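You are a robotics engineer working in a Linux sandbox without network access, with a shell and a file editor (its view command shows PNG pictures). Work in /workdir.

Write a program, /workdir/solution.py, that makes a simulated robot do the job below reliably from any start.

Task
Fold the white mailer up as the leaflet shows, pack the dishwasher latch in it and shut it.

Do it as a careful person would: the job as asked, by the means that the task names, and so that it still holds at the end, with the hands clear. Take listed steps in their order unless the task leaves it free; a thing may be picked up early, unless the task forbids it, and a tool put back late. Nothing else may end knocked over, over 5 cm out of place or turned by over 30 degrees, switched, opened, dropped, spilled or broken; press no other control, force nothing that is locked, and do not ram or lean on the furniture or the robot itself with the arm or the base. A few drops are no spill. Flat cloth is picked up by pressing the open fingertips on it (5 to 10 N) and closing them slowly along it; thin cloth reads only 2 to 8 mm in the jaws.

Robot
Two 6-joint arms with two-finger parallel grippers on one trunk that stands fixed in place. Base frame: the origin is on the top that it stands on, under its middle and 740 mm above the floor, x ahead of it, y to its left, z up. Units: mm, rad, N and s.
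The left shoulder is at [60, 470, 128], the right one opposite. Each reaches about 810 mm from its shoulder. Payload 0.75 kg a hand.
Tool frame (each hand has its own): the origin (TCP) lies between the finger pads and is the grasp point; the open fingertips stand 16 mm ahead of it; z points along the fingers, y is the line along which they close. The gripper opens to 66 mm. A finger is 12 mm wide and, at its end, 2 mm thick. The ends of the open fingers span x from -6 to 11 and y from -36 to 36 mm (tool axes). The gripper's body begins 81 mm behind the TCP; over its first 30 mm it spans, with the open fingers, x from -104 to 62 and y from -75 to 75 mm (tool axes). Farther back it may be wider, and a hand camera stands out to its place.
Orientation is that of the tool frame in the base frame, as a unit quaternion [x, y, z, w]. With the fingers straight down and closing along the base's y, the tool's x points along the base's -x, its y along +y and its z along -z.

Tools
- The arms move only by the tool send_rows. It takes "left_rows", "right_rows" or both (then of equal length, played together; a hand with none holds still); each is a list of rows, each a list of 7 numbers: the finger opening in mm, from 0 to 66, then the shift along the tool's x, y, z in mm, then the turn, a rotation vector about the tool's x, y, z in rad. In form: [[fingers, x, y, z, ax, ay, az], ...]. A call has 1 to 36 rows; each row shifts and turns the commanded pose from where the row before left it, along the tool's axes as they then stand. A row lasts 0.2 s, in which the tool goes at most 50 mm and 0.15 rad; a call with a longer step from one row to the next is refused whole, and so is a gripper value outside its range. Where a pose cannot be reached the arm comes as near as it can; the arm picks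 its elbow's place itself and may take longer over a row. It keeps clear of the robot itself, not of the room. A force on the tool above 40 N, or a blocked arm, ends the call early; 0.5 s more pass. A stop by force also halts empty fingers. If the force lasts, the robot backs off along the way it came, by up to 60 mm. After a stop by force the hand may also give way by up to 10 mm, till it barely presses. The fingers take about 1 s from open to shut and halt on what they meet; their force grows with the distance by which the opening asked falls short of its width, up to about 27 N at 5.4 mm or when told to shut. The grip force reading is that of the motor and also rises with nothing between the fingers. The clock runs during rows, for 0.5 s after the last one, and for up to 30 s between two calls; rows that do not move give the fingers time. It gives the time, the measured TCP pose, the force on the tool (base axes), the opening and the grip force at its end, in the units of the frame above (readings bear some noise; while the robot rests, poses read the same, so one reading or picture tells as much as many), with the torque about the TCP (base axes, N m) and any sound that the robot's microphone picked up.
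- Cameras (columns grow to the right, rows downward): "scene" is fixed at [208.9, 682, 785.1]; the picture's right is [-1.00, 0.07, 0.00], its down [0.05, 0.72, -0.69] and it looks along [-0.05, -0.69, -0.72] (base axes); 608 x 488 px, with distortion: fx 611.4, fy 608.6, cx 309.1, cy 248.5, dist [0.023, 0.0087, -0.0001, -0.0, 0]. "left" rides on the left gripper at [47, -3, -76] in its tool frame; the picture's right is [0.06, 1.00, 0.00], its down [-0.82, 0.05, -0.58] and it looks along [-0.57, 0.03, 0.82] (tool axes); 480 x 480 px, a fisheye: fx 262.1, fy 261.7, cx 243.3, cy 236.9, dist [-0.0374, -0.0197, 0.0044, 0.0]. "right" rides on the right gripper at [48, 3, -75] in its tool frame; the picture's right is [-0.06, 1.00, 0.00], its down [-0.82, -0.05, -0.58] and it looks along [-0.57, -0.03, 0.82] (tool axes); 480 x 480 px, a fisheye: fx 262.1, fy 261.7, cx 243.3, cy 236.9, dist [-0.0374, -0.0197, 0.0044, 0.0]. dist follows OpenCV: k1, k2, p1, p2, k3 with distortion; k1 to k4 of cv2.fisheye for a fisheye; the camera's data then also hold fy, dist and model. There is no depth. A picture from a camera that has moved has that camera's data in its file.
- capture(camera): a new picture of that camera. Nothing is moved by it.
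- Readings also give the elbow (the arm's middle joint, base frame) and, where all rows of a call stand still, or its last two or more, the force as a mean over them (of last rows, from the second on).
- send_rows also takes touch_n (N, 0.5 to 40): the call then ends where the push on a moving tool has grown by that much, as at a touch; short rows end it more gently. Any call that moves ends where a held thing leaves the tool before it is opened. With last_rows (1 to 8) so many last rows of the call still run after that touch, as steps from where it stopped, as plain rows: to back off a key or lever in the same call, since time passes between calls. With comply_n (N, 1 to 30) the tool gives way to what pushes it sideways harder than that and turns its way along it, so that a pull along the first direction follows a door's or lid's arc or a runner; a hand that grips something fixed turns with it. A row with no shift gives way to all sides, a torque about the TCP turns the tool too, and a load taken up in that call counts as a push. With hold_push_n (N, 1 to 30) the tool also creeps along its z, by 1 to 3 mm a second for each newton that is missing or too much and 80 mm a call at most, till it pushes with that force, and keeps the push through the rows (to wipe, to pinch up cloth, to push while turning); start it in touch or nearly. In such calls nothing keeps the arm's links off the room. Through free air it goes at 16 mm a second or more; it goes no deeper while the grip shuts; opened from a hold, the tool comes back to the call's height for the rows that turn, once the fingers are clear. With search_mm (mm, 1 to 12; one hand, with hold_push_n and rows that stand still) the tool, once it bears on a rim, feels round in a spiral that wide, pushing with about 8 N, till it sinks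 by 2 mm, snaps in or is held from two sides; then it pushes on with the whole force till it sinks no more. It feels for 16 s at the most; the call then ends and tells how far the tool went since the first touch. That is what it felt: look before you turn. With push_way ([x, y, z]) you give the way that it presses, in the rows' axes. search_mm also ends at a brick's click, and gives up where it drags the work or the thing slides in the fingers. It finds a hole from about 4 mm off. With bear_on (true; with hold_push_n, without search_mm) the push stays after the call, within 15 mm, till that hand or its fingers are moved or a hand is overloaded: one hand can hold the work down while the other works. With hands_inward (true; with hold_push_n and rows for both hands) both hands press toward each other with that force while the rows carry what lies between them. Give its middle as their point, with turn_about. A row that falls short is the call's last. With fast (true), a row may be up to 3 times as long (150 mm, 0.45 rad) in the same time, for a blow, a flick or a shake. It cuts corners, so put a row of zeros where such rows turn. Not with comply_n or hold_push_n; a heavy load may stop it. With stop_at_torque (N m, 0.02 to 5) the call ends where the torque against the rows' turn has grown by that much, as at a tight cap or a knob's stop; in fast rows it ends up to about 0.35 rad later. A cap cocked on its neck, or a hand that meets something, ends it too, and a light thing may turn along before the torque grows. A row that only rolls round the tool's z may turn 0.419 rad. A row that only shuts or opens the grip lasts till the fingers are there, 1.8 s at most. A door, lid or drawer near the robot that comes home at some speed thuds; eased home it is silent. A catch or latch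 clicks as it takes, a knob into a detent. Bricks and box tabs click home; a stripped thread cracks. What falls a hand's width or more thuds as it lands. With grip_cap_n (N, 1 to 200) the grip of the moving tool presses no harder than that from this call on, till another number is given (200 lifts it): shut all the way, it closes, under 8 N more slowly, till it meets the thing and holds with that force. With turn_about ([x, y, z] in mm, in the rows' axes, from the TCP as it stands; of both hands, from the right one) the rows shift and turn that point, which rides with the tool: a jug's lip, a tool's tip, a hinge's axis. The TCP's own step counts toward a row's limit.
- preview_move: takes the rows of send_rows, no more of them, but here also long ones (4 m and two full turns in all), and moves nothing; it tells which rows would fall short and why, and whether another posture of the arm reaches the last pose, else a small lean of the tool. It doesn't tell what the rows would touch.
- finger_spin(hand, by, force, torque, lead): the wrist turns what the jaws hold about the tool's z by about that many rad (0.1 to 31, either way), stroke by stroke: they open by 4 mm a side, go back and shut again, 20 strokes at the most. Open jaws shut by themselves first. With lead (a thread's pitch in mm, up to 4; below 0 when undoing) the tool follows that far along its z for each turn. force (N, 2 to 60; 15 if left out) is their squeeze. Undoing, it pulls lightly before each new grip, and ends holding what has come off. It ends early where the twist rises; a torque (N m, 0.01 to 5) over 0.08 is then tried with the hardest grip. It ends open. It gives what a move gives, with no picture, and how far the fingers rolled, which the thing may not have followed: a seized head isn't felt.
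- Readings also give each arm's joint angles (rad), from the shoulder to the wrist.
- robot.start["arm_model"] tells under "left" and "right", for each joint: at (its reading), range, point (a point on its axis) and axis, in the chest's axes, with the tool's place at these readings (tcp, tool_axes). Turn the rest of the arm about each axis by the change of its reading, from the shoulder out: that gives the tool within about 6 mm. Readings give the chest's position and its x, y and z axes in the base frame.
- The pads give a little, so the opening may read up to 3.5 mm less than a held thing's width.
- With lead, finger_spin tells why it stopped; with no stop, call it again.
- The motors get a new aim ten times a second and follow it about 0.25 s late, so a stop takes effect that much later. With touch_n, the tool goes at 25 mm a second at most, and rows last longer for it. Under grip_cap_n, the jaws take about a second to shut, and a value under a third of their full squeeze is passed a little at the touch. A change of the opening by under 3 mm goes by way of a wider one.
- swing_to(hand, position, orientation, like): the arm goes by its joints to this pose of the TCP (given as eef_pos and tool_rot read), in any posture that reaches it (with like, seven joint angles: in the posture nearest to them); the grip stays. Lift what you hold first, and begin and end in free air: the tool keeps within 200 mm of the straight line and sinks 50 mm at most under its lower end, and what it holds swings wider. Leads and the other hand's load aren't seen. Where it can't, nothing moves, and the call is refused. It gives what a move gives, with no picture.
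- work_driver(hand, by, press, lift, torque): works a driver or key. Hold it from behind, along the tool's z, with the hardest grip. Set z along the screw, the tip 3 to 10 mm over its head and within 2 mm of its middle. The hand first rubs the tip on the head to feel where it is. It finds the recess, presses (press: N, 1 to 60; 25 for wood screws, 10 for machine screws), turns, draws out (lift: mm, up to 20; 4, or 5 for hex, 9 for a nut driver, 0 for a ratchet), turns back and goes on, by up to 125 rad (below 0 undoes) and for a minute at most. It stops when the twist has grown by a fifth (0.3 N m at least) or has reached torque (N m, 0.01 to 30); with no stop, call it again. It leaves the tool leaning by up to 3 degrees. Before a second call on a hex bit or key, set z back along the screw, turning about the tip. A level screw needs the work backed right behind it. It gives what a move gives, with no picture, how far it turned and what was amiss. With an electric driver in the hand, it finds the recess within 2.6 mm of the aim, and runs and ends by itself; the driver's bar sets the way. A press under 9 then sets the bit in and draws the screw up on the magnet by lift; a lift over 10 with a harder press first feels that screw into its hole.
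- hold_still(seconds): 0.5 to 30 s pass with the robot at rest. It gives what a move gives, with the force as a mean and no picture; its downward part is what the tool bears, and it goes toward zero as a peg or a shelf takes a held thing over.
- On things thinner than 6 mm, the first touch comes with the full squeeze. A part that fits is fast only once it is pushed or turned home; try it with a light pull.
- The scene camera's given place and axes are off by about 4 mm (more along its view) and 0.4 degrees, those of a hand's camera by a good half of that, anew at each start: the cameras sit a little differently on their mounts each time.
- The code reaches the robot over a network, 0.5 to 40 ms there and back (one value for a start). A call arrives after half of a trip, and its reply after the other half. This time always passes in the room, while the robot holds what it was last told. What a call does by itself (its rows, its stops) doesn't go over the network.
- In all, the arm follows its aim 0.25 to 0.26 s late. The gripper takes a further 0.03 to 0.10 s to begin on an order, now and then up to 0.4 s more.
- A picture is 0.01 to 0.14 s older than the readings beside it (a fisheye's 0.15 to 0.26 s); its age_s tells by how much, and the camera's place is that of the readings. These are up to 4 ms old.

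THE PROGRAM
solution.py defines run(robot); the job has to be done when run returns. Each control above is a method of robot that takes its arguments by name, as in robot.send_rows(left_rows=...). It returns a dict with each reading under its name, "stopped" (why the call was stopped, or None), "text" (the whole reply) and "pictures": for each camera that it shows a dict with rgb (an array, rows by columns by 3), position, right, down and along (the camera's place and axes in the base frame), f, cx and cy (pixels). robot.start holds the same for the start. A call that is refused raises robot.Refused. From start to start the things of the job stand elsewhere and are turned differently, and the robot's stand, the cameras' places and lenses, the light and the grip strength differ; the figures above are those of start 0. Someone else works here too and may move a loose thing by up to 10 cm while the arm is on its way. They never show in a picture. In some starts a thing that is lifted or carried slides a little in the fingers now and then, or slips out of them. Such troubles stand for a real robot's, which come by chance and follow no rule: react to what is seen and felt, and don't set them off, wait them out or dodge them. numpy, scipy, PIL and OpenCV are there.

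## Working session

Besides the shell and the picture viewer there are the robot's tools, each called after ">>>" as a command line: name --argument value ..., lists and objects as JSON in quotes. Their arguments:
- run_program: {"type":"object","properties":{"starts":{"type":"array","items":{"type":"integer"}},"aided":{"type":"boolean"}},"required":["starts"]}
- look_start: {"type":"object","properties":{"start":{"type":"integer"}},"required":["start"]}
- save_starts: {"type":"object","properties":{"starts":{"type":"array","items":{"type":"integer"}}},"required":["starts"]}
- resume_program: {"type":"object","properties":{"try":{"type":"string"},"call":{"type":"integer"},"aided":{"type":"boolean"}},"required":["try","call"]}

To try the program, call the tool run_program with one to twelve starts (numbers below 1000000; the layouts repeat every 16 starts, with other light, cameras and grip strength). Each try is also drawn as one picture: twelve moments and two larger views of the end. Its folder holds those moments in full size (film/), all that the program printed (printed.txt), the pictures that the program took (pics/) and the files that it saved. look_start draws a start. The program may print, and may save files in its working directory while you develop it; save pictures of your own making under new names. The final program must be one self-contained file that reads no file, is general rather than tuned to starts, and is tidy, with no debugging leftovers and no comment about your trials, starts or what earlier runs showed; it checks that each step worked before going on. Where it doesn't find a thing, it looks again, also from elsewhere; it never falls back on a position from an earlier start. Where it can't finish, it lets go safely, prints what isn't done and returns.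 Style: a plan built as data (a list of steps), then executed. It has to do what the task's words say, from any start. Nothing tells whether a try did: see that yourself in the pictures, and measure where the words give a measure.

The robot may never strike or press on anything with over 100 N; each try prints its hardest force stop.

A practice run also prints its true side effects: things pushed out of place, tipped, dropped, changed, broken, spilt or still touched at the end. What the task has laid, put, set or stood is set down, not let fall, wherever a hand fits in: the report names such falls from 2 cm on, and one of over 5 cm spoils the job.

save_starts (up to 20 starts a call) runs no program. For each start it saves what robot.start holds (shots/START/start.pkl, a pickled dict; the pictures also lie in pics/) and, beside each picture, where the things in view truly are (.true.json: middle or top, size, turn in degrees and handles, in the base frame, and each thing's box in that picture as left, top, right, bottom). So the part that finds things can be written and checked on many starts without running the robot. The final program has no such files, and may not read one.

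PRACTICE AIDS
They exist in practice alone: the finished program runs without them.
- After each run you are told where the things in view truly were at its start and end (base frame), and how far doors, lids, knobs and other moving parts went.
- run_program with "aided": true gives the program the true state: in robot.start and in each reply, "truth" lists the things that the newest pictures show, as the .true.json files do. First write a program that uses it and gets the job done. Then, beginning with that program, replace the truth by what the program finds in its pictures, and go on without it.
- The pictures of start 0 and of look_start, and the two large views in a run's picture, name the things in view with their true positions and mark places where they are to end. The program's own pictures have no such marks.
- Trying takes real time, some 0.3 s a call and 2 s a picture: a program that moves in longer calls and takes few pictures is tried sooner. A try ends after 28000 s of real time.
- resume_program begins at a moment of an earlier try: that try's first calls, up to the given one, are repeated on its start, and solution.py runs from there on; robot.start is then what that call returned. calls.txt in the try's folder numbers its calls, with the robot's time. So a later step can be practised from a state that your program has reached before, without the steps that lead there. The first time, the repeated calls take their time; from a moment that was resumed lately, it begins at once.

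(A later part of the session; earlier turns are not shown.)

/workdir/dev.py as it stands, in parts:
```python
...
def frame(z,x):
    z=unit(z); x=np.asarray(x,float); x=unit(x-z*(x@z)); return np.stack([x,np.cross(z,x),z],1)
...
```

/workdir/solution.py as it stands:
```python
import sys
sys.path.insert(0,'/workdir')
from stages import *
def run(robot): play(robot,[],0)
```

```bash
mkdir -p /workdir/src; cd /workdir; cat > src/p1.py <<'E'
"""Fold the white mailer, pack the dishwasher latch in it and shut it.

Lengths are mm, forces N and angles degrees (joint angles rad). The hand cameras find the
mailer, calibrate the arms on it and check every step. PLAN, at the end, lists the steps.
"""
import re
from collections import namedtuple

import cv2
import numpy as np
from scipy.optimize import least_squares
from scipy.spatial.transform import Rotation


class Failed(Exception):
    """A step did not do what it should."""


def require(condition, trouble):
    if not condition:
        raise Failed(trouble)


# ---------------------------------------------------------------- geometry

def heading(deg):
    return np.array([np.cos(np.radians(deg)), np.sin(np.radians(deg))])


def rot(vector):
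    return cv2.Rodrigues(np.asarray(vector, float))[0]


def rotvec(matrix):
    return Rotation.from_matrix(matrix).as_rotvec()


def Rx(deg):
    return rot([np.radians(deg), 0, 0])


def Ry(deg):
    return rot([0, np.radians(deg), 0])


def Rz(deg):
    return rot([0, 0, np.radians(deg)])


def tool(tilt, azimuth, roll):
    """Fingers leaning by tilt from straight down toward azimuth; at roll 0 they close level."""
    return Rz(azimuth) @ Ry(180 - tilt) @ Rz(roll)


# ---------------------------------------------------------------- arms

SIDE = {'left': 1, 'right': -1}
UPPER_ARM, FOREARM, HAND, ELBOW_BEND = 305.9, 300.0, 200.0, 0.1961
LIMITS = np.array([[-3.05, 3.05], [-1.81, 1.22], [0.04, 3.10], [-3.05, 3.05], [-1.83, 2.19], [-3.05, 3.05]])
JOINT_GIVE = np.radians([0.14, 0.14, 0.25, 0.6, 0.6, 1.0])  # per N m
TIP = np.array([2.5, 0, 16])  # between the fingertips, in tool axes
OPEN = 66


def shoulder(hand):
    return np.array([60., 470 * SIDE[hand], 128])


def chain(hand, q):
    """TCP, tool axes, and a point on each joint's axis with that axis."""
    s = -SIDE[hand]
    base = shoulder(hand)
    R0 = rot([0, 0, s * q[0]])
    elbow = base + R0 @ rot([0, q[1] + ELBOW_BEND, 0])[:, 2] * UPPER_ARM
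    R2 = R0 @ rot([0, q[1] + q[2], 0])
    wrist = elbow + R2[:, 2] * FOREARM
    R3 = R2 @ rot([0, 0, s * q[3]])
    R5 = R3 @ rot([0, q[4], 0]) @ rot([0, 0, s * q[5]])
    points = np.array([base, base, elbow, wrist, wrist, wrist])
    axes = np.array([[0, 0, s], R0[:, 1], R0[:, 1], s * R2[:, 2], R3[:, 1], s * R5[:, 2]])
    return wrist + R5[:, 2] * HAND, R5, points, axes


def forward(hand, q):
    return chain(hand, q)[:2]


def inverse(hand, p, R):
    """The postures that put the TCP at p with the axes R."""
    s = -SIDE[hand]
    w = p - R[:, 2] * HAND - shoulder(hand)
    cosine = (w @ w - UPPER_ARM ** 2 - FOREARM ** 2) / (2 * UPPER_ARM * FOREARM)
    if abs(cosine) > 1:
        return []
    bend, azimuth = np.arccos(cosine), np.arctan2(w[1], w[0])
    lean = np.arctan2(np.hypot(w[0], w[1]), w[2]) - np.arctan2(FOREARM * np.sin(bend), UPPER_ARM + FOREARM * cosine)
    W = (rot([0, 0, azimuth]) @ rot([0, lean + bend, 0])).T @ R
    postures = [np.array([s * azimuth, lean - ELBOW_BEND, bend + ELBOW_BEND, s * np.arctan2(k * W[1, 2], k * W[0, 2]),
                          k * np.arccos(np.clip(W[2, 2], -1, 1)), s * np.arctan2(k * W[2, 1], -k * W[2, 0])])
                for k in (1, -1)]
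    return [q for q in postures if leeway(q) >= 0]


def leeway(q):
    return min((q - LIMITS[:, 0]).min(), (LIMITS[:, 1] - q).min())


def nearest(postures, q):
    return min(postures, key=lambda other: abs(other - q).sum())


def slack(hand, q):
    """How far each joint sags under the arm's weight, and how far it sticks by friction."""
    _, R, points, axes = chain(hand, q)
    masses = [(0.8, points[1:3].mean(0), 1), (0.8, points[2:4].mean(0), 3), (0.9, points[3] + R @ [-10, 0, 70], 5)]
    load = np.zeros(6)
    for mass, centre, last in masses:
        arm = centre - points
        load += (np.arange(6) <= last) * mass * 9.8e-3 * (axes[:, 1] * arm[:, 0] - axes[:, 0] * arm[:, 1])
    sag = np.array([0, 0.11, -0.4, 0, 0, 0]) + [0, 0.135, 0.265, 0.75, 0.5, 0] * load
    return np.radians(sag), np.radians([0.28, 0.16 + 0.072 * abs(load[1]), 0.48, 0.17, 0.13, 0.25])


class Pose:
    """The tool point `at` lies at p, the tool has the axes R and pushes with `push`."""

    def __init__(self, p, R, gap=0, push=(0, 0, 0), at=TIP):
        self.p, self.R, self.gap = np.array(p, float), R, gap
        self.push, self.at = np.array(push, float), np.array(at, float)

    @property
    def tcp(self):
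        return self.p - self.R @ self.at

    def shifted(self, x=0, y=0, z=0):
        return Pose(self.p + [x, y, z], self.R, self.gap, self.push, self.at)

    def turned(self, R):
        return Pose(R @ self.p, R @ self.R, self.gap, R @ self.push, self.at)

    def mirrored(self):
        S = np.diag([1., -1, 1])
        return Pose(S @ self.p, S @ self.R @ S, self.gap, S @ self.push, S @ self.at)

    def toward(self, goal, share):
        start = self.tcp + self.R @ goal.at
        return Pose(start + (goal.p - start) * share, self.R @ rot(rotvec(self.R.T @ goal.R) * share),
                    self.gap + (goal.gap - self.gap) * share, self.push + (goal.push - self.push) * share, goal.at)


def finger(R, direction, gap):
    """The tip of that finger which lies toward the direction, in tool axes."""
    return TIP + [0, np.sign(R[:, 1] @ direction) * gap / 2, 0]


class Arm:
    """Turns wanted poses into commands that allow for sag, friction, load and the joints' offsets."""

    def __init__(self, hand, reply):
        self.hand = hand
        self.offsets = np.zeros(6)  # true minus read joint angles
        self.mount = np.zeros(6)  # true minus given place and turn of the camera
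        self.read(reply)
        self.grip = OPEN if self.gap > 60 else max(0., self.gap)
        self.stay()

    def read(self, reply):
        q = np.delete(reply[self.hand + '_joint angles'], 2)
        R = Rotation.from_quat(reply[self.hand + '_tool_rot']).as_matrix()
        same = nearest(inverse(self.hand, np.array(reply[self.hand + '_eef_pos']), R) or [q], q)
        self.q = (q + same) / 2 if abs(same - q).max() < 0.004 else q
        self.gap = reply[self.hand + '_finger_gap']

    def stay(self):
        """Aim at where the arm is; gives the joint command that keeps it there."""
        p, R = forward(self.hand, self.q + self.offsets)
        return self.aim(Pose(p + R @ TIP, R, self.grip), self.q, np.zeros(6))

    def aim(self, pose, q, drag, wind=0):
        sag, stick = slack(self.hand, q)
        joints = q - sag + stick * drag + wind
        self.pose, self.wanted, self.drag, self.wind = pose, q, drag, wind
        self.command = forward(self.hand, joints)
        return joints

    def row(self, pose):
        postures = inverse(self.hand, pose.tcp, pose.R)
        require(postures, f'the {self.hand} hand cannot reach')
        q = nearest(postures, self.wanted) - self.offsets
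        require(abs(q - self.wanted).max() < 1, f'the {self.hand} wrist is at its limit')
        _, _, points, axes = chain(self.hand, q)
        wind = np.cross(axes, pose.p - points) @ pose.push / 1000 * JOINT_GIVE
        drag = np.clip(self.drag + (q + wind - self.wanted - self.wind) / np.radians(0.08), -1, 1)
        p, R = self.command
        self.aim(pose, q, drag, wind)
        if abs(pose.gap - self.grip) > 3.1 or pose.gap in (0, OPEN):  # smaller changes would open the jaws first
            self.grip = float(np.clip(pose.gap, 0, OPEN))
        return [self.grip, *(R.T @ (self.command[0] - p)).tolist(), *rotvec(R.T @ self.command[1]).tolist()]

    def posture(self, path):
        """The posture for the path's first pose from which the rest is followed best, or None."""
        def merit(q):
            worst, twist = leeway(q), abs(q[3])
            for a, b in zip(path, path[1:]):
                for pose in (a.toward(b, share) for share in (0.25, 0.5, 0.75, 1)):
                    q, before = nearest(inverse(self.hand, pose.tcp, pose.R) or [q + 9], q), q
                    if abs(q - before).max() > 1.3:
                        return -1
                    worst = min(worst, leeway(q))
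            return min(worst, 0.25) - 0.01 * twist
        return max(inverse(self.hand, path[0].tcp, path[0].R), key=merit, default=None)

    def miss(self):
        """Where the tool point is, less where it should be."""
        p, R = forward(self.hand, self.q + self.offsets)
        return p + R @ self.pose.at - self.pose.p


class Arms:
    """Both arms, moved through poses in the base frame."""

    def __init__(self, robot):
        self.robot = robot
        self.arm = {hand: Arm(hand, robot.start) for hand in SIDE}
        self.clicks = 0

    def call(self, control, **arguments):
        try:
            reply = getattr(self.robot, control)(**arguments)
        except self.robot.Refused as refusal:
            raise Failed(f'{control} was refused: {refusal}')
        for arm in self.arm.values():
            arm.read(reply)
        self.clicks += str(reply.get('heard')).count('click')
        return reply

    def wait(self, seconds):
        self.call('hold_still', seconds=seconds)

    def move(self, speed=120, **paths):
        """Each hand follows its list of poses in straight legs, in step with the other."""
        steps = {hand: [] for hand in paths}
        last = {hand: self.arm[hand].pose for hand in paths}
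        for i in range(max(map(len, paths.values()))):
            legs = {hand: (last[hand], path[min(i, len(path) - 1)]) for hand, path in paths.items()}
            need = max(max(np.linalg.norm(b.tcp - a.tcp) / (0.2 * speed), abs(b.gap - a.gap) / 14,
                           np.linalg.norm(rotvec(a.R.T @ b.R)) / min(0.11, 0.002 * speed),
                           np.linalg.norm(b.push - a.push) / 4) for a, b in legs.values())
            count = max(1, int(np.ceil(need - 1e-6)))
            for hand, (a, b) in legs.items():
                steps[hand] += [a.toward(b, (k + 1) / count) for k in range(count)]
                last[hand] = b
        total = len(next(iter(steps.values())))
        for i in range(0, total, 36):
            idle = {hand: [arm.pose] for hand, arm in self.arm.items() if hand not in paths}
            rows = {hand + '_rows': [self.arm[hand].row(pose) for pose in poses[i:i + 36]]
                    for hand, poses in steps.items()}
            stop = self.call('send_rows', **rows)['stopped']
            if stop:
                # A flap that brushes both fingers counts as a held thing, so that stop is no failure.
                require('left the tool' in stop, f'the move was stopped: {stop}')
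                self.settle()
                if idle:
                    self.move(**idle)
                row = re.search(r'row (\d+)', stop)
                done = min(i + max(1, int(row[1]) - 1 if row else 1), total - 1)
                return self.move(speed, **{hand: poses[done:] for hand, poses in steps.items()})

    def settle(self):
        """After a stop the robot's commanded poses are unknown: set them anew, where the hands are."""
        for arm in self.arm.values():
            self.send_joints(arm, arm.stay())

    def swing(self, hand, path):
        """By the joints to the path's first pose, in a posture that suits the rest of it."""
        arm, goal = self.arm[hand], path[0]
        q = arm.posture(path)
        require(q is not None, f'the {hand} hand cannot reach')
        q = q - arm.offsets
        self.send_joints(arm, arm.aim(Pose(goal.p, goal.R, arm.pose.gap, at=goal.at), q, np.sign(q - arm.q)))
        if goal.gap != arm.pose.gap:
            self.move(**{hand: [goal]})

    def send_joints(self, arm, joints):
        p, R = arm.command
        self.call('swing_to', hand=arm.hand, position=p.tolist(),
                  orientation=Rotation.from_matrix(R).as_quat().tolist(), like=np.insert(joints, 2, 0).tolist())
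E
cat > gather.py <<'E'
import sys,pickle
exec(open('/workdir/src/p1.py').read())
EYE=np.array([47,0,-76.]); SIGHT=np.array([-np.sin(.25),0,np.cos(.25)])
def view(h,c,t,az,roll,d):
    v=c-shoulder(h); s=SIDE[h]; R=tool(t,np.degrees(np.arctan2(v[1],v[0]))+s*az,s*roll); return Pose(c-d*R@SIGHT,R,66,at=EYE)
VIEWS=[(0,0,0,310),(20,0,45,310),(40,-45,90,230),(40,-45,135,230),(55,-45,90,310),(55,-45,0,310),(55,-45,-45,310),(55,-45,-90,310),(20,-45,-135,230),(0,-90,-90,310)]
def run(robot):
    A=Arms(robot); log=[]
    def shot(h,tag):
        A.wait(.5); r=A.call('capture',camera=h); log.append((h,tag,A.arm[h].q.copy(),{k:v for k,v in r.items() if k!='pictures'},r['pictures'][h]))
    def high(h,t,y=230): return Pose([240,SIDE[h]*y,310],tool(t,0,0),66)
    for h in SIDE: A.swing(h,[high(h,-15)])
    for h in SIDE: shot(h,'s1')
    A.move(**{h:[high(h,10)] for h in SIDE})
    for h in SIDE: shot(h,'s2')
    m=[t for e in log for t in e[3]['truth'] if t['name']=='white mailer'][0]; c=np.array([*m['centre'][:2],0.])+Rz(m['yaw']-90)@[-20,0,0]
    for h in SIDE:
        o='left' if h=='right' else 'right'; A.swing(o,[high(o,0,420)])
        for v in VIEWS:
            w=view(h,c,*v); q=A.arm[h].posture([w])
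            if q is None or leeway(q)<.1 or (m['centre'][1]>150 and w.p[0]>330): print('skip',h,v); continue
            try: A.swing(h,[w]); shot(h,v)
            except Failed as e: print(h,v,e); A.settle()
    pickle.dump(log,open('log.pkl','wb'))
E
cp gather.py solution.py
```

```text
(no output)
```

>>> run_program --starts '[0,4,7,9,12,14]' --aided true

```text
start 0: the program crashed; ended at 4 s after 4 calls; force stops 0; side effects: none; picture: runs/063_start0/film.png
truly, at the start (base frame, mm): white mailer middle [142.0, -12.0, 2.0], turned 84.0 degrees; dishwasher latch middle [146.0, 270.0, 12.0], turned -144.0 degrees; white mailer inside top [138.0, -11.0, 3.0], turned 84.0 degrees; white mailer front wall middle [223.0, -21.0, 2.0], turned to 0.0 degrees (shut 90.0, open 0.0); white mailer right front ear middle [235.0, 93.0, 2.0], turned to -0.0 degrees (shut 90.0, open 0.0); white mailer right outer wall middle [155.0, 107.0, 2.0], turned to -0.0 degrees (shut 90.0, open 0.0); white mailer left front ear middle [210.0, -134.0, 2.0], turned to -0.0 degrees (shut 90.0, open 0.0); white mailer right wall top middle [159.0, 135.0, 2.0], turned to 0.0 degrees (shut 90.0, open 0.0); white mailer right inner wall middle [162.0, 164.0, 2.0], turned to 0.0 degrees (shut 90.0, open 0.0); white mailer left outer wall middle [129.0, -130.0, 2.0], turned to -0.0 degrees (shut 90.0, open 0.0); white mailer back wall middle [61.0, -2.0, 2.0], turned to -0.0 degrees (shut 90.0, open 0.0); white mailer right back ear middle [75.0, 111.0, 2.0], turned to 0.0 degrees (shut 90.0, open 0.0); white mailer left wall top middle [126.0, -158.0, 2.0], turned to 0.0 degrees (shut 90.0, open 0.0); white mailer left inner wall middle [123.0, -187.0, 2.0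], turned to 0.0 degrees (shut 90.0, open 0.0); white mailer left back ear middle [49.0, -117.0, 2.0], turned to 0.0 degrees (shut 90.0, open 0.0); white mailer lid middle [-19.0, 6.0, 2.0], turned to -0.0 degrees (shut 90.0, open 0.0)
truly, at the end (base frame, mm): white mailer middle [142.0, -12.0, 2.0], turned 84.0 degrees; dishwasher latch middle [146.0, 270.0, 12.0], turned -144.0 degrees; white mailer inside top [138.0, -11.0, 3.0], turned 84.0 degrees; white mailer left front ear middle [210.0, -134.0, 2.0], turned to -0.0 degrees (shut 90.0, open 0.0); white mailer right inner wall middle [162.0, 164.0, 2.0], turned to 0.0 degrees (shut 90.0, open 0.0); white mailer left inner wall middle [123.0, -187.0, 2.0], turned to 0.0 degrees (shut 90.0, open 0.0); white mailer right wall top middle [159.0, 135.0, 2.0], turned to 0.0 degrees (shut 90.0, open 0.0); white mailer left wall top middle [126.0, -158.0, 2.0], turned to 0.0 degrees (shut 90.0, open 0.0); white mailer right front ear middle [235.0, 93.0, 2.0], turned to -0.0 degrees (shut 90.0, open 0.0); white mailer left outer wall middle [129.0, -130.0, 2.0], turned to -0.0 degrees (shut 90.0, open 0.0); white mailer right outer wall middle [155.0, 107.0, 2.0], turned to -0.0 degrees (shut 90.0, open 0.0); white mailer front wall middle [223.0, -21.0, 2.0], turned to 0.0 degrees (shut 90.0, open 0.0); white mailer right back ear middle [75.0, 111.0, 2.0], turned to 0.0 degrees (shut 90.0, open 0.0); white mailer left back ear middle [49.0, -117.0, 2.0], turned to 0.0 degrees (shut 90.0, open 0.0); white mailer right lid wing middle [-10.0, 106.0, 2.0], turned to 0.0 degrees (shut 90.0, open 0.0); white mailer back wall middle [61.0, -2.0, 2.0], turned to -0.0 degrees (shut 90.0, open 0.0)
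truly, parts that move: white mailer front wall turns from 90 (shut) to 0 (open) degrees: 0 at the start, 0 to 0 on the way, 0 at the end; white mailer right front ear turns from 90 (shut) to 0 (open) degrees: -0 at the start, -0 to -0 on the way, -0 at the end; white mailer right outer wall turns from 90 (shut) to 0 (open) degrees: -0 at the start, -0 to -0 on the way, -0 at the end; white mailer left front ear turns from 90 (shut) to 0 (open) degrees: -0 at the start, -0 to -0 on the way, -0 at the end; white mailer right wall top turns from 90 (shut) to 0 (open) degrees: 0 at the start, 0 to 0 on the way, 0 at the end; white mailer right inner wall turns from 90 (shut) to 0 (open) degrees: 0 at the start, 0 to 0 on the way, 0 at the end; white mailer left outer wall turns from 90 (shut) to 0 (open) degrees: -0 at the start, -0 to -0 on the way, -0 at the end; white mailer back wall turns from 90 (shut) to 0 (open) degrees: -0 at the start, -0 to -0 on the way, -0 at the end
Traceback (most recent call last):
  File "solution.py", line 13, in run
    for h in SIDE: shot(h,'s1')
                   ~~~~^^^^^^^^
  File "solution.py", line 10, in shot
    A.wait(.5); r=A.call('capture',camera=h); log.append((h,tag,A.arm[h].q.copy(),{k:v for k,v in r.items() if k!='pictures'},r['pictures'][h]))
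                  ~~~~~~^^^^^^^^^^^^^^^^^^^^
  File "<string>", line 233, in call
  File "<string>", line 168, in read
KeyError: 'left_joint angles'

start 4: the program crashed; ended at 4 s after 4 calls; force stops 0; side effects: none; picture: runs/063_start4/film.png
truly, at the start (base frame, mm): white mailer middle [128.0, 219.0, 2.0], turned -125.0 degrees; dishwasher latch middle [124.0, -192.0, 12.0], turned 49.0 degrees; white mailer inside top [132.0, 216.0, 3.0], turned -125.0 degrees; white mailer left inner wall middle [230.0, 362.0, 2.0], turned to 0.0 degrees (shut 90.0, open 0.0); white mailer left wall top middle [214.0, 339.0, 2.0], turned to 0.0 degrees (shut 90.0, open 0.0); white mailer left back ear middle [260.0, 265.0, 2.0], turned to 0.0 degrees (shut 90.0, open 0.0); white mailer left outer wall middle [197.0, 316.0, 2.0], turned to -0.0 degrees (shut 90.0, open 0.0); white mailer left lid wing middle [320.0, 206.0, 2.0], turned to 0.0 degrees (shut 90.0, open 0.0); white mailer left front ear middle [129.0, 359.0, 2.0], turned to -0.0 degrees (shut 90.0, open 0.0); white mailer back wall middle [195.0, 171.0, 2.0], turned to -0.0 degrees (shut 90.0, open 0.0); white mailer lid middle [261.0, 125.0, 2.0], turned to -0.0 degrees (shut 90.0, open 0.0); white mailer tuck flap middle [324.0, 80.0, 2.0], turned to -0.0 degrees (shut 90.0, open 0.0); mailer leaflet middle [459.0, 30.0, 133.0], turned -106.0 degrees; white mailer front wall middle [62.0, 266.0, 2.0], turned to 0.0 degrees (shut 90.0, open 0.0)
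truly, at the end (base frame, mm): white mailer middle [128.0, 219.0, 2.0], turned -125.0 degrees; dishwasher latch middle [124.0, -192.0, 12.0], turned 49.0 degrees; white mailer inside top [132.0, 216.0, 3.0], turned -125.0 degrees; white mailer left back ear middle [260.0, 265.0, 2.0], turned to 0.0 degrees (shut 90.0, open 0.0); white mailer back wall middle [195.0, 171.0, 2.0], turned to -0.0 degrees (shut 90.0, open 0.0); white mailer left lid wing middle [320.0, 206.0, 2.0], turned to 0.0 degrees (shut 90.0, open 0.0); white mailer left outer wall middle [197.0, 316.0, 2.0], turned to -0.0 degrees (shut 90.0, open 0.0); white mailer lid middle [261.0, 125.0, 2.0], turned to -0.0 degrees (shut 90.0, open 0.0); white mailer left wall top middle [214.0, 339.0, 2.0], turned to 0.0 degrees (shut 90.0, open 0.0); white mailer left inner wall middle [230.0, 362.0, 2.0], turned to 0.0 degrees (shut 90.0, open 0.0); white mailer tuck flap middle [324.0, 80.0, 2.0], turned to -0.0 degrees (shut 90.0, open 0.0); white mailer left front ear middle [129.0, 359.0, 2.0], turned to -0.0 degrees (shut 90.0, open 0.0); white mailer front wall middle [62.0, 266.0, 2.0], turned to 0.0 degrees (shut 90.0, open 0.0); mailer leaflet middle [459.0, 30.0, 133.0], turned -106.0 degrees; white mailer right back ear middle [128.0, 78.0, 2.0], turned to 0.0 degrees (shut 90.0, open 0.0); white mailer right lid wing middle [204.0, 42.0, 2.0], turned to 0.0 degrees (shut 90.0, open 0.0)
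truly, parts that move: white mailer left inner wall turns from 90 (shut) to 0 (open) degrees: 0 at the start, 0 to 0 on the way, 0 at the end; white mailer left wall top turns from 90 (shut) to 0 (open) degrees: 0 at the start, 0 to 0 on the way, 0 at the end; white mailer left back ear turns from 90 (shut) to 0 (open) degrees: 0 at the start, 0 to 0 on the way, 0 at the end; white mailer left outer wall turns from 90 (shut) to 0 (open) degrees: -0 at the start, -0 to -0 on the way, -0 at the end; white mailer left lid wing turns from 90 (shut) to 0 (open) degrees: 0 at the start, 0 to 0 on the way, 0 at the end; white mailer left front ear turns from 90 (shut) to 0 (open) degrees: -0 at the start, -0 to -0 on the way, -0 at the end; white mailer back wall turns from 90 (shut) to 0 (open) degrees: -0 at the start, -0 to -0 on the way, -0 at the end; white mailer lid turns from 90 (shut) to 0 (open) degrees: -0 at the start, -0 to -0 on the way, -0 at the end
Traceback (most recent call last):
  File "solution.py", line 13, in run
    for h in SIDE: shot(h,'s1')
                   ~~~~^^^^^^^^
  File "solution.py", line 10, in shot
    A.wait(.5); r=A.call('capture',camera=h); log.append((h,tag,A.arm[h].q.copy(),{k:v for k,v in r.items() if k!='pictures'},r['pictures'][h]))
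                  ~~~~~~^^^^^^^^^^^^^^^^^^^^
  File "<string>", line 233, in call
  File "<string>", line 168, in read
KeyError: 'left_joint angles'

start 7: the program crashed; ended at 3 s after 4 calls; force stops 0; side effects: none; picture: runs/063_start7/film.png
truly, at the start (base frame, mm): white mailer middle [196.0, -85.0, 2.0], turned 66.0 degrees; dishwasher latch middle [11.0, 198.0, 12.0], turned -119.0 degrees; white mailer inside top [192.0, -84.0, 3.0], turned 66.0 degrees; white mailer right inner wall middle [267.0, 76.0, 2.0], turned to 0.0 degrees (shut 90.0, open 0.0); white mailer right wall top middle [256.0, 50.0, 2.0], turned to 0.0 degrees (shut 90.0, open 0.0); white mailer right front ear middle [316.0, -13.0, 2.0], turned to -0.0 degrees (shut 90.0, open 0.0); white mailer right outer wall middle [244.0, 24.0, 2.0], turned to -0.0 degrees (shut 90.0, open 0.0); white mailer right back ear middle [168.0, 52.0, 2.0], turned to 0.0 degrees (shut 90.0, open 0.0); white mailer front wall middle [271.0, -118.0, 2.0], turned to 0.0 degrees (shut 90.0, open 0.0); white mailer left front ear middle [224.0, -223.0, 2.0], turned to -0.0 degrees (shut 90.0, open 0.0); white mailer left outer wall middle [148.0, -194.0, 2.0], turned to -0.0 degrees (shut 90.0, open 0.0); white mailer left wall top middle [136.0, -221.0, 2.0], turned to 0.0 degrees (shut 90.0, open 0.0); white mailer left inner wall middle [125.0, -247.0, 2.0], turned to 0.0 degrees (shut 90.0, open 0.0); white mailer right lid wing middle [86.0, 73.0, 2.0], turned to 0.0 degrees (shut 90.0, open 0.0); white mailer back wall middle [121.0, -52.0, 2.0], turned to -0.0 degrees (shut 90.0, open 0.0); white mailer left back ear middle [76.0, -158.0, 2.0], turned to 0.0 degrees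 (shut 90.0, open 0.0)
truly, at the end (base frame, mm): white mailer middle [196.0, -85.0, 2.0], turned 66.0 degrees; dishwasher latch middle [11.0, 198.0, 12.0], turned -119.0 degrees; white mailer inside top [192.0, -84.0, 3.0], turned 66.0 degrees; white mailer left front ear middle [224.0, -223.0, 2.0], turned to -0.0 degrees (shut 90.0, open 0.0); white mailer left outer wall middle [148.0, -194.0, 2.0], turned to -0.0 degrees (shut 90.0, open 0.0); white mailer left wall top middle [136.0, -221.0, 2.0], turned to 0.0 degrees (shut 90.0, open 0.0); white mailer front wall middle [271.0, -118.0, 2.0], turned to 0.0 degrees (shut 90.0, open 0.0); white mailer left inner wall middle [125.0, -247.0, 2.0], turned to 0.0 degrees (shut 90.0, open 0.0); white mailer right inner wall middle [267.0, 76.0, 2.0], turned to 0.0 degrees (shut 90.0, open 0.0); white mailer right wall top middle [256.0, 50.0, 2.0], turned to 0.0 degrees (shut 90.0, open 0.0); white mailer left back ear middle [76.0, -158.0, 2.0], turned to 0.0 degrees (shut 90.0, open 0.0); white mailer right back ear middle [168.0, 52.0, 2.0], turned to 0.0 degrees (shut 90.0, open 0.0); white mailer right outer wall middle [244.0, 24.0, 2.0], turned to -0.0 degrees (shut 90.0, open 0.0); white mailer back wall middle [121.0, -52.0, 2.0], turned to -0.0 degrees (shut 90.0, open 0.0); white mailer right lid wing middle [86.0, 73.0, 2.0], turned to 0.0 degrees (shut 90.0, open 0.0); white mailer right front ear middle [316.0, -13.0, 2.0], turned to -0.0 degrees (shut 90.0, open 0.0)
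truly, parts that move: white mailer right inner wall turns from 90 (shut) to 0 (open) degrees: 0 at the start, 0 to 0 on the way, 0 at the end; white mailer right wall top turns from 90 (shut) to 0 (open) degrees: 0 at the start, 0 to 0 on the way, 0 at the end; white mailer right front ear turns from 90 (shut) to 0 (open) degrees: -0 at the start, -0 to -0 on the way, -0 at the end; white mailer right outer wall turns from 90 (shut) to 0 (open) degrees: -0 at the start, -0 to -0 on the way, -0 at the end; white mailer right back ear turns from 90 (shut) to 0 (open) degrees: 0 at the start, 0 to 0 on the way, 0 at the end; white mailer front wall turns from 90 (shut) to 0 (open) degrees: 0 at the start, 0 to 0 on the way, 0 at the end; white mailer left front ear turns from 90 (shut) to 0 (open) degrees: -0 at the start, -0 to -0 on the way, -0 at the end; white mailer left outer wall turns from 90 (shut) to 0 (open) degrees: -0 at the start, -0 to -0 on the way, -0 at the end
Traceback (most recent call last):
  File "solution.py", line 13, in run
    for h in SIDE: shot(h,'s1')
                   ~~~~^^^^^^^^
  File "solution.py", line 10, in shot
    A.wait(.5); r=A.call('capture',camera=h); log.append((h,tag,A.arm[h].q.copy(),{k:v for k,v in r.items() if k!='pictures'},r['pictures'][h]))
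                  ~~~~~~^^^^^^^^^^^^^^^^^^^^
  File "<string>", line 233, in call
  File "<string>", line 168, in read
KeyError: 'left_joint angles'

start 9: the program crashed; ended at 3 s after 4 calls; force stops 0; side effects: none; picture: runs/063_start9/film.png
truly, at the start (base frame, mm): white mailer middle [239.0, -42.0, 2.0], turned 101.0 degrees; dishwasher latch middle [283.0, 200.0, 12.0], turned 150.0 degrees; white mailer inside top [235.0, -43.0, 3.0], turned 101.0 degrees; white mailer left front ear middle [340.0, -138.0, 2.0], turned to -0.0 degrees (shut 90.0, open 0.0); white mailer left outer wall middle [262.0, -159.0, 2.0], turned to -0.0 degrees (shut 90.0, open 0.0); white mailer front wall middle [319.0, -26.0, 2.0], turned to 0.0 degrees (shut 90.0, open 0.0); white mailer left wall top middle [268.0, -187.0, 2.0], turned to 0.0 degrees (shut 90.0, open 0.0); white mailer left inner wall middle [273.0, -215.0, 2.0], turned to 0.0 degrees (shut 90.0, open 0.0); white mailer left back ear middle [182.0, -170.0, 2.0], turned to 0.0 degrees (shut 90.0, open 0.0); white mailer right front ear middle [295.0, 86.0, 2.0], turned to -0.0 degrees (shut 90.0, open 0.0); white mailer back wall middle [158.0, -58.0, 2.0], turned to -0.0 degrees (shut 90.0, open 0.0); white mailer right inner wall middle [204.0, 131.0, 2.0], turned to 0.0 degrees (shut 90.0, open 0.0); white mailer right wall top middle [209.0, 103.0, 2.0], turned to 0.0 degrees (shut 90.0, open 0.0); white mailer right outer wall middle [215.0, 75.0, 2.0], turned to -0.0 degrees (shut 90.0, open 0.0); white mailer left lid wing middle [98.0, -173.0, 2.0], turned to 0.0 degrees (shut 90.0, open 0.0); white mailer lid middle [79.0, -74.0, 2.0], turned to -0.0 degrees (shut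 90.0, open 0.0)
truly, at the end (base frame, mm): white mailer middle [239.0, -42.0, 2.0], turned 101.0 degrees; dishwasher latch middle [283.0, 200.0, 12.0], turned 150.0 degrees; white mailer inside top [235.0, -43.0, 3.0], turned 101.0 degrees; white mailer left inner wall middle [273.0, -215.0, 2.0], turned to 0.0 degrees (shut 90.0, open 0.0); white mailer left wall top middle [268.0, -187.0, 2.0], turned to 0.0 degrees (shut 90.0, open 0.0); white mailer left outer wall middle [262.0, -159.0, 2.0], turned to -0.0 degrees (shut 90.0, open 0.0); white mailer left back ear middle [182.0, -170.0, 2.0], turned to 0.0 degrees (shut 90.0, open 0.0); white mailer right inner wall middle [204.0, 131.0, 2.0], turned to 0.0 degrees (shut 90.0, open 0.0); white mailer right wall top middle [209.0, 103.0, 2.0], turned to 0.0 degrees (shut 90.0, open 0.0); white mailer left front ear middle [340.0, -138.0, 2.0], turned to -0.0 degrees (shut 90.0, open 0.0); white mailer right front ear middle [295.0, 86.0, 2.0], turned to -0.0 degrees (shut 90.0, open 0.0); white mailer right outer wall middle [215.0, 75.0, 2.0], turned to -0.0 degrees (shut 90.0, open 0.0); white mailer left lid wing middle [98.0, -173.0, 2.0], turned to 0.0 degrees (shut 90.0, open 0.0); white mailer back wall middle [158.0, -58.0, 2.0], turned to -0.0 degrees (shut 90.0, open 0.0); white mailer right back ear middle [137.0, 54.0, 2.0], turned to 0.0 degrees (shut 90.0, open 0.0); white mailer front wall middle [319.0, -26.0, 2.0], turned to 0.0 degrees (shut 90.0, open 0.0)
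truly, parts that move: white mailer left front ear turns from 90 (shut) to 0 (open) degrees: -0 at the start, -0 to -0 on the way, -0 at the end; white mailer left outer wall turns from 90 (shut) to 0 (open) degrees: -0 at the start, -0 to -0 on the way, -0 at the end; white mailer front wall turns from 90 (shut) to 0 (open) degrees: 0 at the start, 0 to 0 on the way, 0 at the end; white mailer left wall top turns from 90 (shut) to 0 (open) degrees: 0 at the start, 0 to 0 on the way, 0 at the end; white mailer left inner wall turns from 90 (shut) to 0 (open) degrees: 0 at the start, 0 to 0 on the way, 0 at the end; white mailer left back ear turns from 90 (shut) to 0 (open) degrees: 0 at the start, 0 to 0 on the way, 0 at the end; white mailer right front ear turns from 90 (shut) to 0 (open) degrees: -0 at the start, -0 to -0 on the way, -0 at the end; white mailer back wall turns from 90 (shut) to 0 (open) degrees: -0 at the start, -0 to -0 on the way, -0 at the end
Traceback (most recent call last):
  File "solution.py", line 13, in run
    for h in SIDE: shot(h,'s1')
                   ~~~~^^^^^^^^
  File "solution.py", line 10, in shot
    A.wait(.5); r=A.call('capture',camera=h); log.append((h,tag,A.arm[h].q.copy(),{k:v for k,v in r.items() if k!='pictures'},r['pictures'][h]))
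                  ~~~~~~^^^^^^^^^^^^^^^^^^^^
  File "<string>", line 233, in call
  File "<string>", line 168, in read
KeyError: 'left_joint angles'

start 12: the program crashed; ended at 4 s after 4 calls; force stops 0; side effects: none; picture: runs/063_start12/film.png
truly, at the start (base frame, mm): white mailer middle [130.0, -202.0, 2.0], turned 102.0 degrees; dishwasher latch middle [60.0, 148.0, 12.0], turned 100.0 degrees; white mailer inside top [126.0, -203.0, 3.0], turned 102.0 degrees; white mailer right front ear middle [185.0, -74.0, 2.0], turned to -0.0 degrees (shut 90.0, open 0.0); white mailer front wall middle [210.0, -185.0, 2.0], turned to 0.0 degrees (shut 90.0, open 0.0); white mailer right wall top middle [99.0, -58.0, 2.0], turned to 0.0 degrees (shut 90.0, open 0.0); white mailer right inner wall middle [93.0, -30.0, 2.0], turned to 0.0 degrees (shut 90.0, open 0.0); white mailer left front ear middle [233.0, -298.0, 2.0], turned to -0.0 degrees (shut 90.0, open 0.0); white mailer right outer wall middle [105.0, -86.0, 2.0], turned to -0.0 degrees (shut 90.0, open 0.0); white mailer left inner wall middle [167.0, -375.0, 2.0], turned to 0.0 degrees (shut 90.0, open 0.0); white mailer left wall top middle [161.0, -347.0, 2.0], turned to 0.0 degrees (shut 90.0, open 0.0); white mailer left outer wall middle [155.0, -319.0, 2.0], turned to -0.0 degrees (shut 90.0, open 0.0); white mailer left back ear middle [75.0, -331.0, 2.0], turned to 0.0 degrees (shut 90.0, open 0.0); white mailer right back ear middle [27.0, -107.0, 2.0], turned to 0.0 degrees (shut 90.0, open 0.0); white mailer back wall middle [50.0, -220.0, 2.0], turned to -0.0 degrees (shut 90.0, open 0.0); white mailer left lid wing middle [-10.0, -335.0, 2.0], turned to 0.0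 degrees (shut 90.0, open 0.0)
truly, at the end (base frame, mm): white mailer middle [130.0, -202.0, 2.0], turned 102.0 degrees; dishwasher latch middle [60.0, 148.0, 12.0], turned 100.0 degrees; white mailer inside top [126.0, -203.0, 3.0], turned 102.0 degrees; white mailer front wall middle [210.0, -185.0, 2.0], turned to 0.0 degrees (shut 90.0, open 0.0); white mailer left front ear middle [233.0, -298.0, 2.0], turned to -0.0 degrees (shut 90.0, open 0.0); white mailer left outer wall middle [155.0, -319.0, 2.0], turned to -0.0 degrees (shut 90.0, open 0.0); white mailer left wall top middle [161.0, -347.0, 2.0], turned to 0.0 degrees (shut 90.0, open 0.0); white mailer left inner wall middle [167.0, -375.0, 2.0], turned to 0.0 degrees (shut 90.0, open 0.0); white mailer right front ear middle [185.0, -74.0, 2.0], turned to -0.0 degrees (shut 90.0, open 0.0); white mailer back wall middle [50.0, -220.0, 2.0], turned to -0.0 degrees (shut 90.0, open 0.0); white mailer left back ear middle [75.0, -331.0, 2.0], turned to 0.0 degrees (shut 90.0, open 0.0); white mailer right outer wall middle [105.0, -86.0, 2.0], turned to -0.0 degrees (shut 90.0, open 0.0); white mailer right wall top middle [99.0, -58.0, 2.0], turned to 0.0 degrees (shut 90.0, open 0.0); white mailer right back ear middle [27.0, -107.0, 2.0], turned to 0.0 degrees (shut 90.0, open 0.0); white mailer right inner wall middle [93.0, -30.0, 2.0], turned to 0.0 degrees (shut 90.0, open 0.0); white mailer lid middle [-29.0, -236.0, 2.0], turned to -0.0 degrees (shut 90.0, open 0.0)
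truly, parts that move: white mailer right front ear turns from 90 (shut) to 0 (open) degrees: -0 at the start, -0 to -0 on the way, -0 at the end; white mailer front wall turns from 90 (shut) to 0 (open) degrees: 0 at the start, 0 to 0 on the way, 0 at the end; white mailer right wall top turns from 90 (shut) to 0 (open) degrees: 0 at the start, 0 to 0 on the way, 0 at the end; white mailer right inner wall turns from 90 (shut) to 0 (open) degrees: 0 at the start, 0 to 0 on the way, 0 at the end; white mailer left front ear turns from 90 (shut) to 0 (open) degrees: -0 at the start, -0 to -0 on the way, -0 at the end; white mailer right outer wall turns from 90 (shut) to 0 (open) degrees: -0 at the start, -0 to -0 on the way, -0 at the end; white mailer left inner wall turns from 90 (shut) to 0 (open) degrees: 0 at the start, 0 to 0 on the way, 0 at the end; white mailer left wall top turns from 90 (shut) to 0 (open) degrees: 0 at the start, 0 to 0 on the way, 0 at the end
Traceback (most recent call last):
  File "solution.py", line 13, in run
    for h in SIDE: shot(h,'s1')
                   ~~~~^^^^^^^^
  File "solution.py", line 10, in shot
    A.wait(.5); r=A.call('capture',camera=h); log.append((h,tag,A.arm[h].q.copy(),{k:v for k,v in r.items() if k!='pictures'},r['pictures'][h]))
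                  ~~~~~~^^^^^^^^^^^^^^^^^^^^
  File "<string>", line 233, in call
  File "<string>", line 168, in read
KeyError: 'left_joint angles'

start 14: the program crashed; ended at 4 s after 4 calls; force stops 0; side effects: none; picture: runs/063_start14/film.png
truly, at the start (base frame, mm): white mailer middle [275.0, -146.0, 2.0], turned 82.0 degrees; dishwasher latch middle [162.0, 182.0, 12.0], turned -111.0 degrees; white mailer inside top [271.0, -145.0, 3.0], turned 82.0 degrees; white mailer right inner wall middle [299.0, 29.0, 2.0], turned to 0.0 degrees (shut 90.0, open 0.0); white mailer right wall top middle [295.0, 1.0, 2.0], turned to 0.0 degrees (shut 90.0, open 0.0); white mailer right outer wall middle [291.0, -28.0, 2.0], turned to -0.0 degrees (shut 90.0, open 0.0); white mailer right front ear middle [370.0, -43.0, 2.0], turned to -0.0 degrees (shut 90.0, open 0.0); white mailer right back ear middle [210.0, -21.0, 2.0], turned to 0.0 degrees (shut 90.0, open 0.0); white mailer front wall middle [356.0, -157.0, 2.0], turned to -0.0 degrees (shut 90.0, open 0.0); white mailer left outer wall middle [259.0, -264.0, 2.0], turned to -0.0 degrees (shut 90.0, open 0.0); white mailer right lid wing middle [126.0, -24.0, 2.0], turned to 0.0 degrees (shut 90.0, open 0.0); white mailer left front ear middle [339.0, -270.0, 2.0], turned to -0.0 degrees (shut 90.0, open 0.0); white mailer back wall middle [193.0, -135.0, 2.0], turned to -0.0 degrees (shut 90.0, open 0.0); white mailer left wall top middle [255.0, -292.0, 2.0], turned to 0.0 degrees (shut 90.0, open 0.0); white mailer left back ear middle [179.0, -248.0, 2.0], turned to 0.0 degrees (shut 90.0, open 0.0); white mailer left inner wall middle [251.0, -320.0, 2.0], turned to 0.0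 degrees (shut 90.0, open 0.0)
truly, at the end (base frame, mm): white mailer middle [275.0, -146.0, 2.0], turned 82.0 degrees; dishwasher latch middle [162.0, 182.0, 12.0], turned -111.0 degrees; white mailer inside top [271.0, -145.0, 3.0], turned 82.0 degrees; white mailer left outer wall middle [259.0, -264.0, 2.0], turned to -0.0 degrees (shut 90.0, open 0.0); white mailer left wall top middle [255.0, -292.0, 2.0], turned to 0.0 degrees (shut 90.0, open 0.0); white mailer left back ear middle [179.0, -248.0, 2.0], turned to 0.0 degrees (shut 90.0, open 0.0); white mailer left inner wall middle [251.0, -320.0, 2.0], turned to 0.0 degrees (shut 90.0, open 0.0); white mailer left front ear middle [339.0, -270.0, 2.0], turned to -0.0 degrees (shut 90.0, open 0.0); white mailer back wall middle [193.0, -135.0, 2.0], turned to -0.0 degrees (shut 90.0, open 0.0); white mailer front wall middle [356.0, -157.0, 2.0], turned to -0.0 degrees (shut 90.0, open 0.0); white mailer left lid wing middle [99.0, -223.0, 2.0], turned to 0.0 degrees (shut 90.0, open 0.0); white mailer lid middle [114.0, -124.0, 2.0], turned to -0.0 degrees (shut 90.0, open 0.0); white mailer right inner wall middle [299.0, 29.0, 2.0], turned to 0.0 degrees (shut 90.0, open 0.0); white mailer right outer wall middle [291.0, -28.0, 2.0], turned to -0.0 degrees (shut 90.0, open 0.0); white mailer right back ear middle [210.0, -21.0, 2.0], turned to 0.0 degrees (shut 90.0, open 0.0); white mailer right front ear middle [370.0, -43.0, 2.0], turned to -0.0 degrees (shut 90.0, open 0.0)
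truly, parts that move: white mailer right inner wall turns from 90 (shut) to 0 (open) degrees: 0 at the start, 0 to 0 on the way, 0 at the end; white mailer right wall top turns from 90 (shut) to 0 (open) degrees: 0 at the start, 0 to 0 on the way, 0 at the end; white mailer right outer wall turns from 90 (shut) to 0 (open) degrees: -0 at the start, -0 to -0 on the way, -0 at the end; white mailer right front ear turns from 90 (shut) to 0 (open) degrees: -0 at the start, -0 to -0 on the way, -0 at the end; white mailer right back ear turns from 90 (shut) to 0 (open) degrees: 0 at the start, 0 to 0 on the way, 0 at the end; white mailer front wall turns from 90 (shut) to 0 (open) degrees: -0 at the start, -0 to -0 on the way, -0 at the end; white mailer left outer wall turns from 90 (shut) to 0 (open) degrees: -0 at the start, -0 to -0 on the way, -0 at the end; white mailer right lid wing turns from 90 (shut) to 0 (open) degrees: 0 at the start, 0 to 0 on the way, 0 at the end
Traceback (most recent call last):
  File "solution.py", line 13, in run
    for h in SIDE: shot(h,'s1')
                   ~~~~^^^^^^^^
  File "solution.py", line 10, in shot
    A.wait(.5); r=A.call('capture',camera=h); log.append((h,tag,A.arm[h].q.copy(),{k:v for k,v in r.items() if k!='pictures'},r['pictures'][h]))
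                  ~~~~~~^^^^^^^^^^^^^^^^^^^^
  File "<string>", line 233, in call
  File "<string>", line 168, in read
KeyError: 'left_joint angles'
```

```bash
cd /workdir
sed -i "s/r=A.call('capture',camera=h)/r=robot.capture(camera=h)/" gather.py; cp gather.py solution.py; grep -n "capture" solution.py | cut -c1-120
```

```text
10:        A.wait(.5); r=robot.capture(camera=h); log.append((h,tag,A.arm[h].q.copy(),{k:v for k,v in r.items() if k!='p
```

>>> run_program --starts '[12]' --aided true

```text
start 12: the program ran to its end; ended at 67 s after 64 calls; force stops 0; side effects: none; picture: runs/064_start12/film.png
truly, at the start (base frame, mm): white mailer middle [130.0, -202.0, 2.0], turned 102.0 degrees; dishwasher latch middle [60.0, 148.0, 12.0], turned 100.0 degrees; white mailer inside top [126.0, -203.0, 3.0], turned 102.0 degrees; white mailer right front ear middle [185.0, -74.0, 2.0], turned to -0.0 degrees (shut 90.0, open 0.0); white mailer front wall middle [210.0, -185.0, 2.0], turned to 0.0 degrees (shut 90.0, open 0.0); white mailer right wall top middle [99.0, -58.0, 2.0], turned to 0.0 degrees (shut 90.0, open 0.0); white mailer right inner wall middle [93.0, -30.0, 2.0], turned to 0.0 degrees (shut 90.0, open 0.0); white mailer left front ear middle [233.0, -298.0, 2.0], turned to -0.0 degrees (shut 90.0, open 0.0); white mailer right outer wall middle [105.0, -86.0, 2.0], turned to -0.0 degrees (shut 90.0, open 0.0); white mailer left inner wall middle [167.0, -375.0, 2.0], turned to 0.0 degrees (shut 90.0, open 0.0); white mailer left wall top middle [161.0, -347.0, 2.0], turned to 0.0 degrees (shut 90.0, open 0.0); white mailer left outer wall middle [155.0, -319.0, 2.0], turned to -0.0 degrees (shut 90.0, open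 0.0); white mailer left back ear middle [75.0, -331.0, 2.0], turned to 0.0 degrees (shut 90.0, open 0.0); white mailer right back ear middle [27.0, -107.0, 2.0], turned to 0.0 degrees (shut 90.0, open 0.0); white mailer back wall middle [50.0, -220.0, 2.0], turned to -0.0 degrees (shut 90.0, open 0.0); white mailer left lid wing middle [-10.0, -335.0, 2.0], turned to 0.0 degrees (shut 90.0, open 0.0)
truly, at the end (base frame, mm): white mailer middle [130.0, -202.0, 2.0], turned 102.0 degrees; dishwasher latch middle [60.0, 148.0, 12.0], turned 100.0 degrees; white mailer inside top [126.0, -203.0, 3.0], turned 102.0 degrees; white mailer back wall middle [50.0, -220.0, 2.0], turned to -0.0 degrees (shut 90.0, open 0.0); white mailer left outer wall middle [155.0, -319.0, 2.0], turned to -0.0 degrees (shut 90.0, open 0.0); white mailer left back ear middle [75.0, -331.0, 2.0], turned to 0.0 degrees (shut 90.0, open 0.0); white mailer front wall middle [210.0, -185.0, 2.0], turned to 0.0 degrees (shut 90.0, open 0.0); white mailer left wall top middle [161.0, -347.0, 2.0], turned to 0.0 degrees (shut 90.0, open 0.0); white mailer lid middle [-29.0, -236.0, 2.0], turned to -0.0 degrees (shut 90.0, open 0.0); white mailer left front ear middle [233.0, -298.0, 2.0], turned to -0.0 degrees (shut 90.0, open 0.0); white mailer left lid wing middle [-10.0, -335.0, 2.0], turned to 0.0 degrees (shut 90.0, open 0.0); white mailer right back ear middle [27.0, -107.0, 2.0], turned to 0.0 degrees (shut 90.0, open 0.0); white mailer left inner wall middle [167.0, -375.0, 2.0], turned to 0.0 degrees (shut 90.0, open 0.0); white mailer right outer wall middle [105.0, -86.0, 2.0], turned to -0.0 degrees (shut 90.0, open 0.0); white mailer right wall top middle [99.0, -58.0, 2.0], turned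 to 0.0 degrees (shut 90.0, open 0.0); white mailer right lid wing middle [-51.0, -138.0, 2.0], turned to 0.0 degrees (shut 90.0, open 0.0)
truly, parts that move: white mailer right front ear turns from 90 (shut) to 0 (open) degrees: -0 at the start, -0 to -0 on the way, -0 at the end; white mailer front wall turns from 90 (shut) to 0 (open) degrees: 0 at the start, 0 to 0 on the way, 0 at the end; white mailer right wall top turns from 90 (shut) to 0 (open) degrees: 0 at the start, 0 to 0 on the way, 0 at the end; white mailer right inner wall turns from 90 (shut) to 0 (open) degrees: 0 at the start, 0 to 0 on the way, 0 at the end; white mailer left front ear turns from 90 (shut) to 0 (open) degrees: -0 at the start, -0 to -0 on the way, -0 at the end; white mailer right outer wall turns from 90 (shut) to 0 (open) degrees: -0 at the start, -0 to -0 on the way, -0 at the end; white mailer left inner wall turns from 90 (shut) to 0 (open) degrees: 0 at the start, 0 to 0 on the way, 0 at the end; white mailer left wall top turns from 90 (shut) to 0 (open) degrees: 0 at the start, 0 to 0 on the way, 0 at the end
skip left (0, 0, 0, 310)
left (40, -45, 90, 230) swing_to was refused: it found no way there; nothing moved
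skip left (20, -45, -135, 230)
skip left (0, -90, -90, 310)
```

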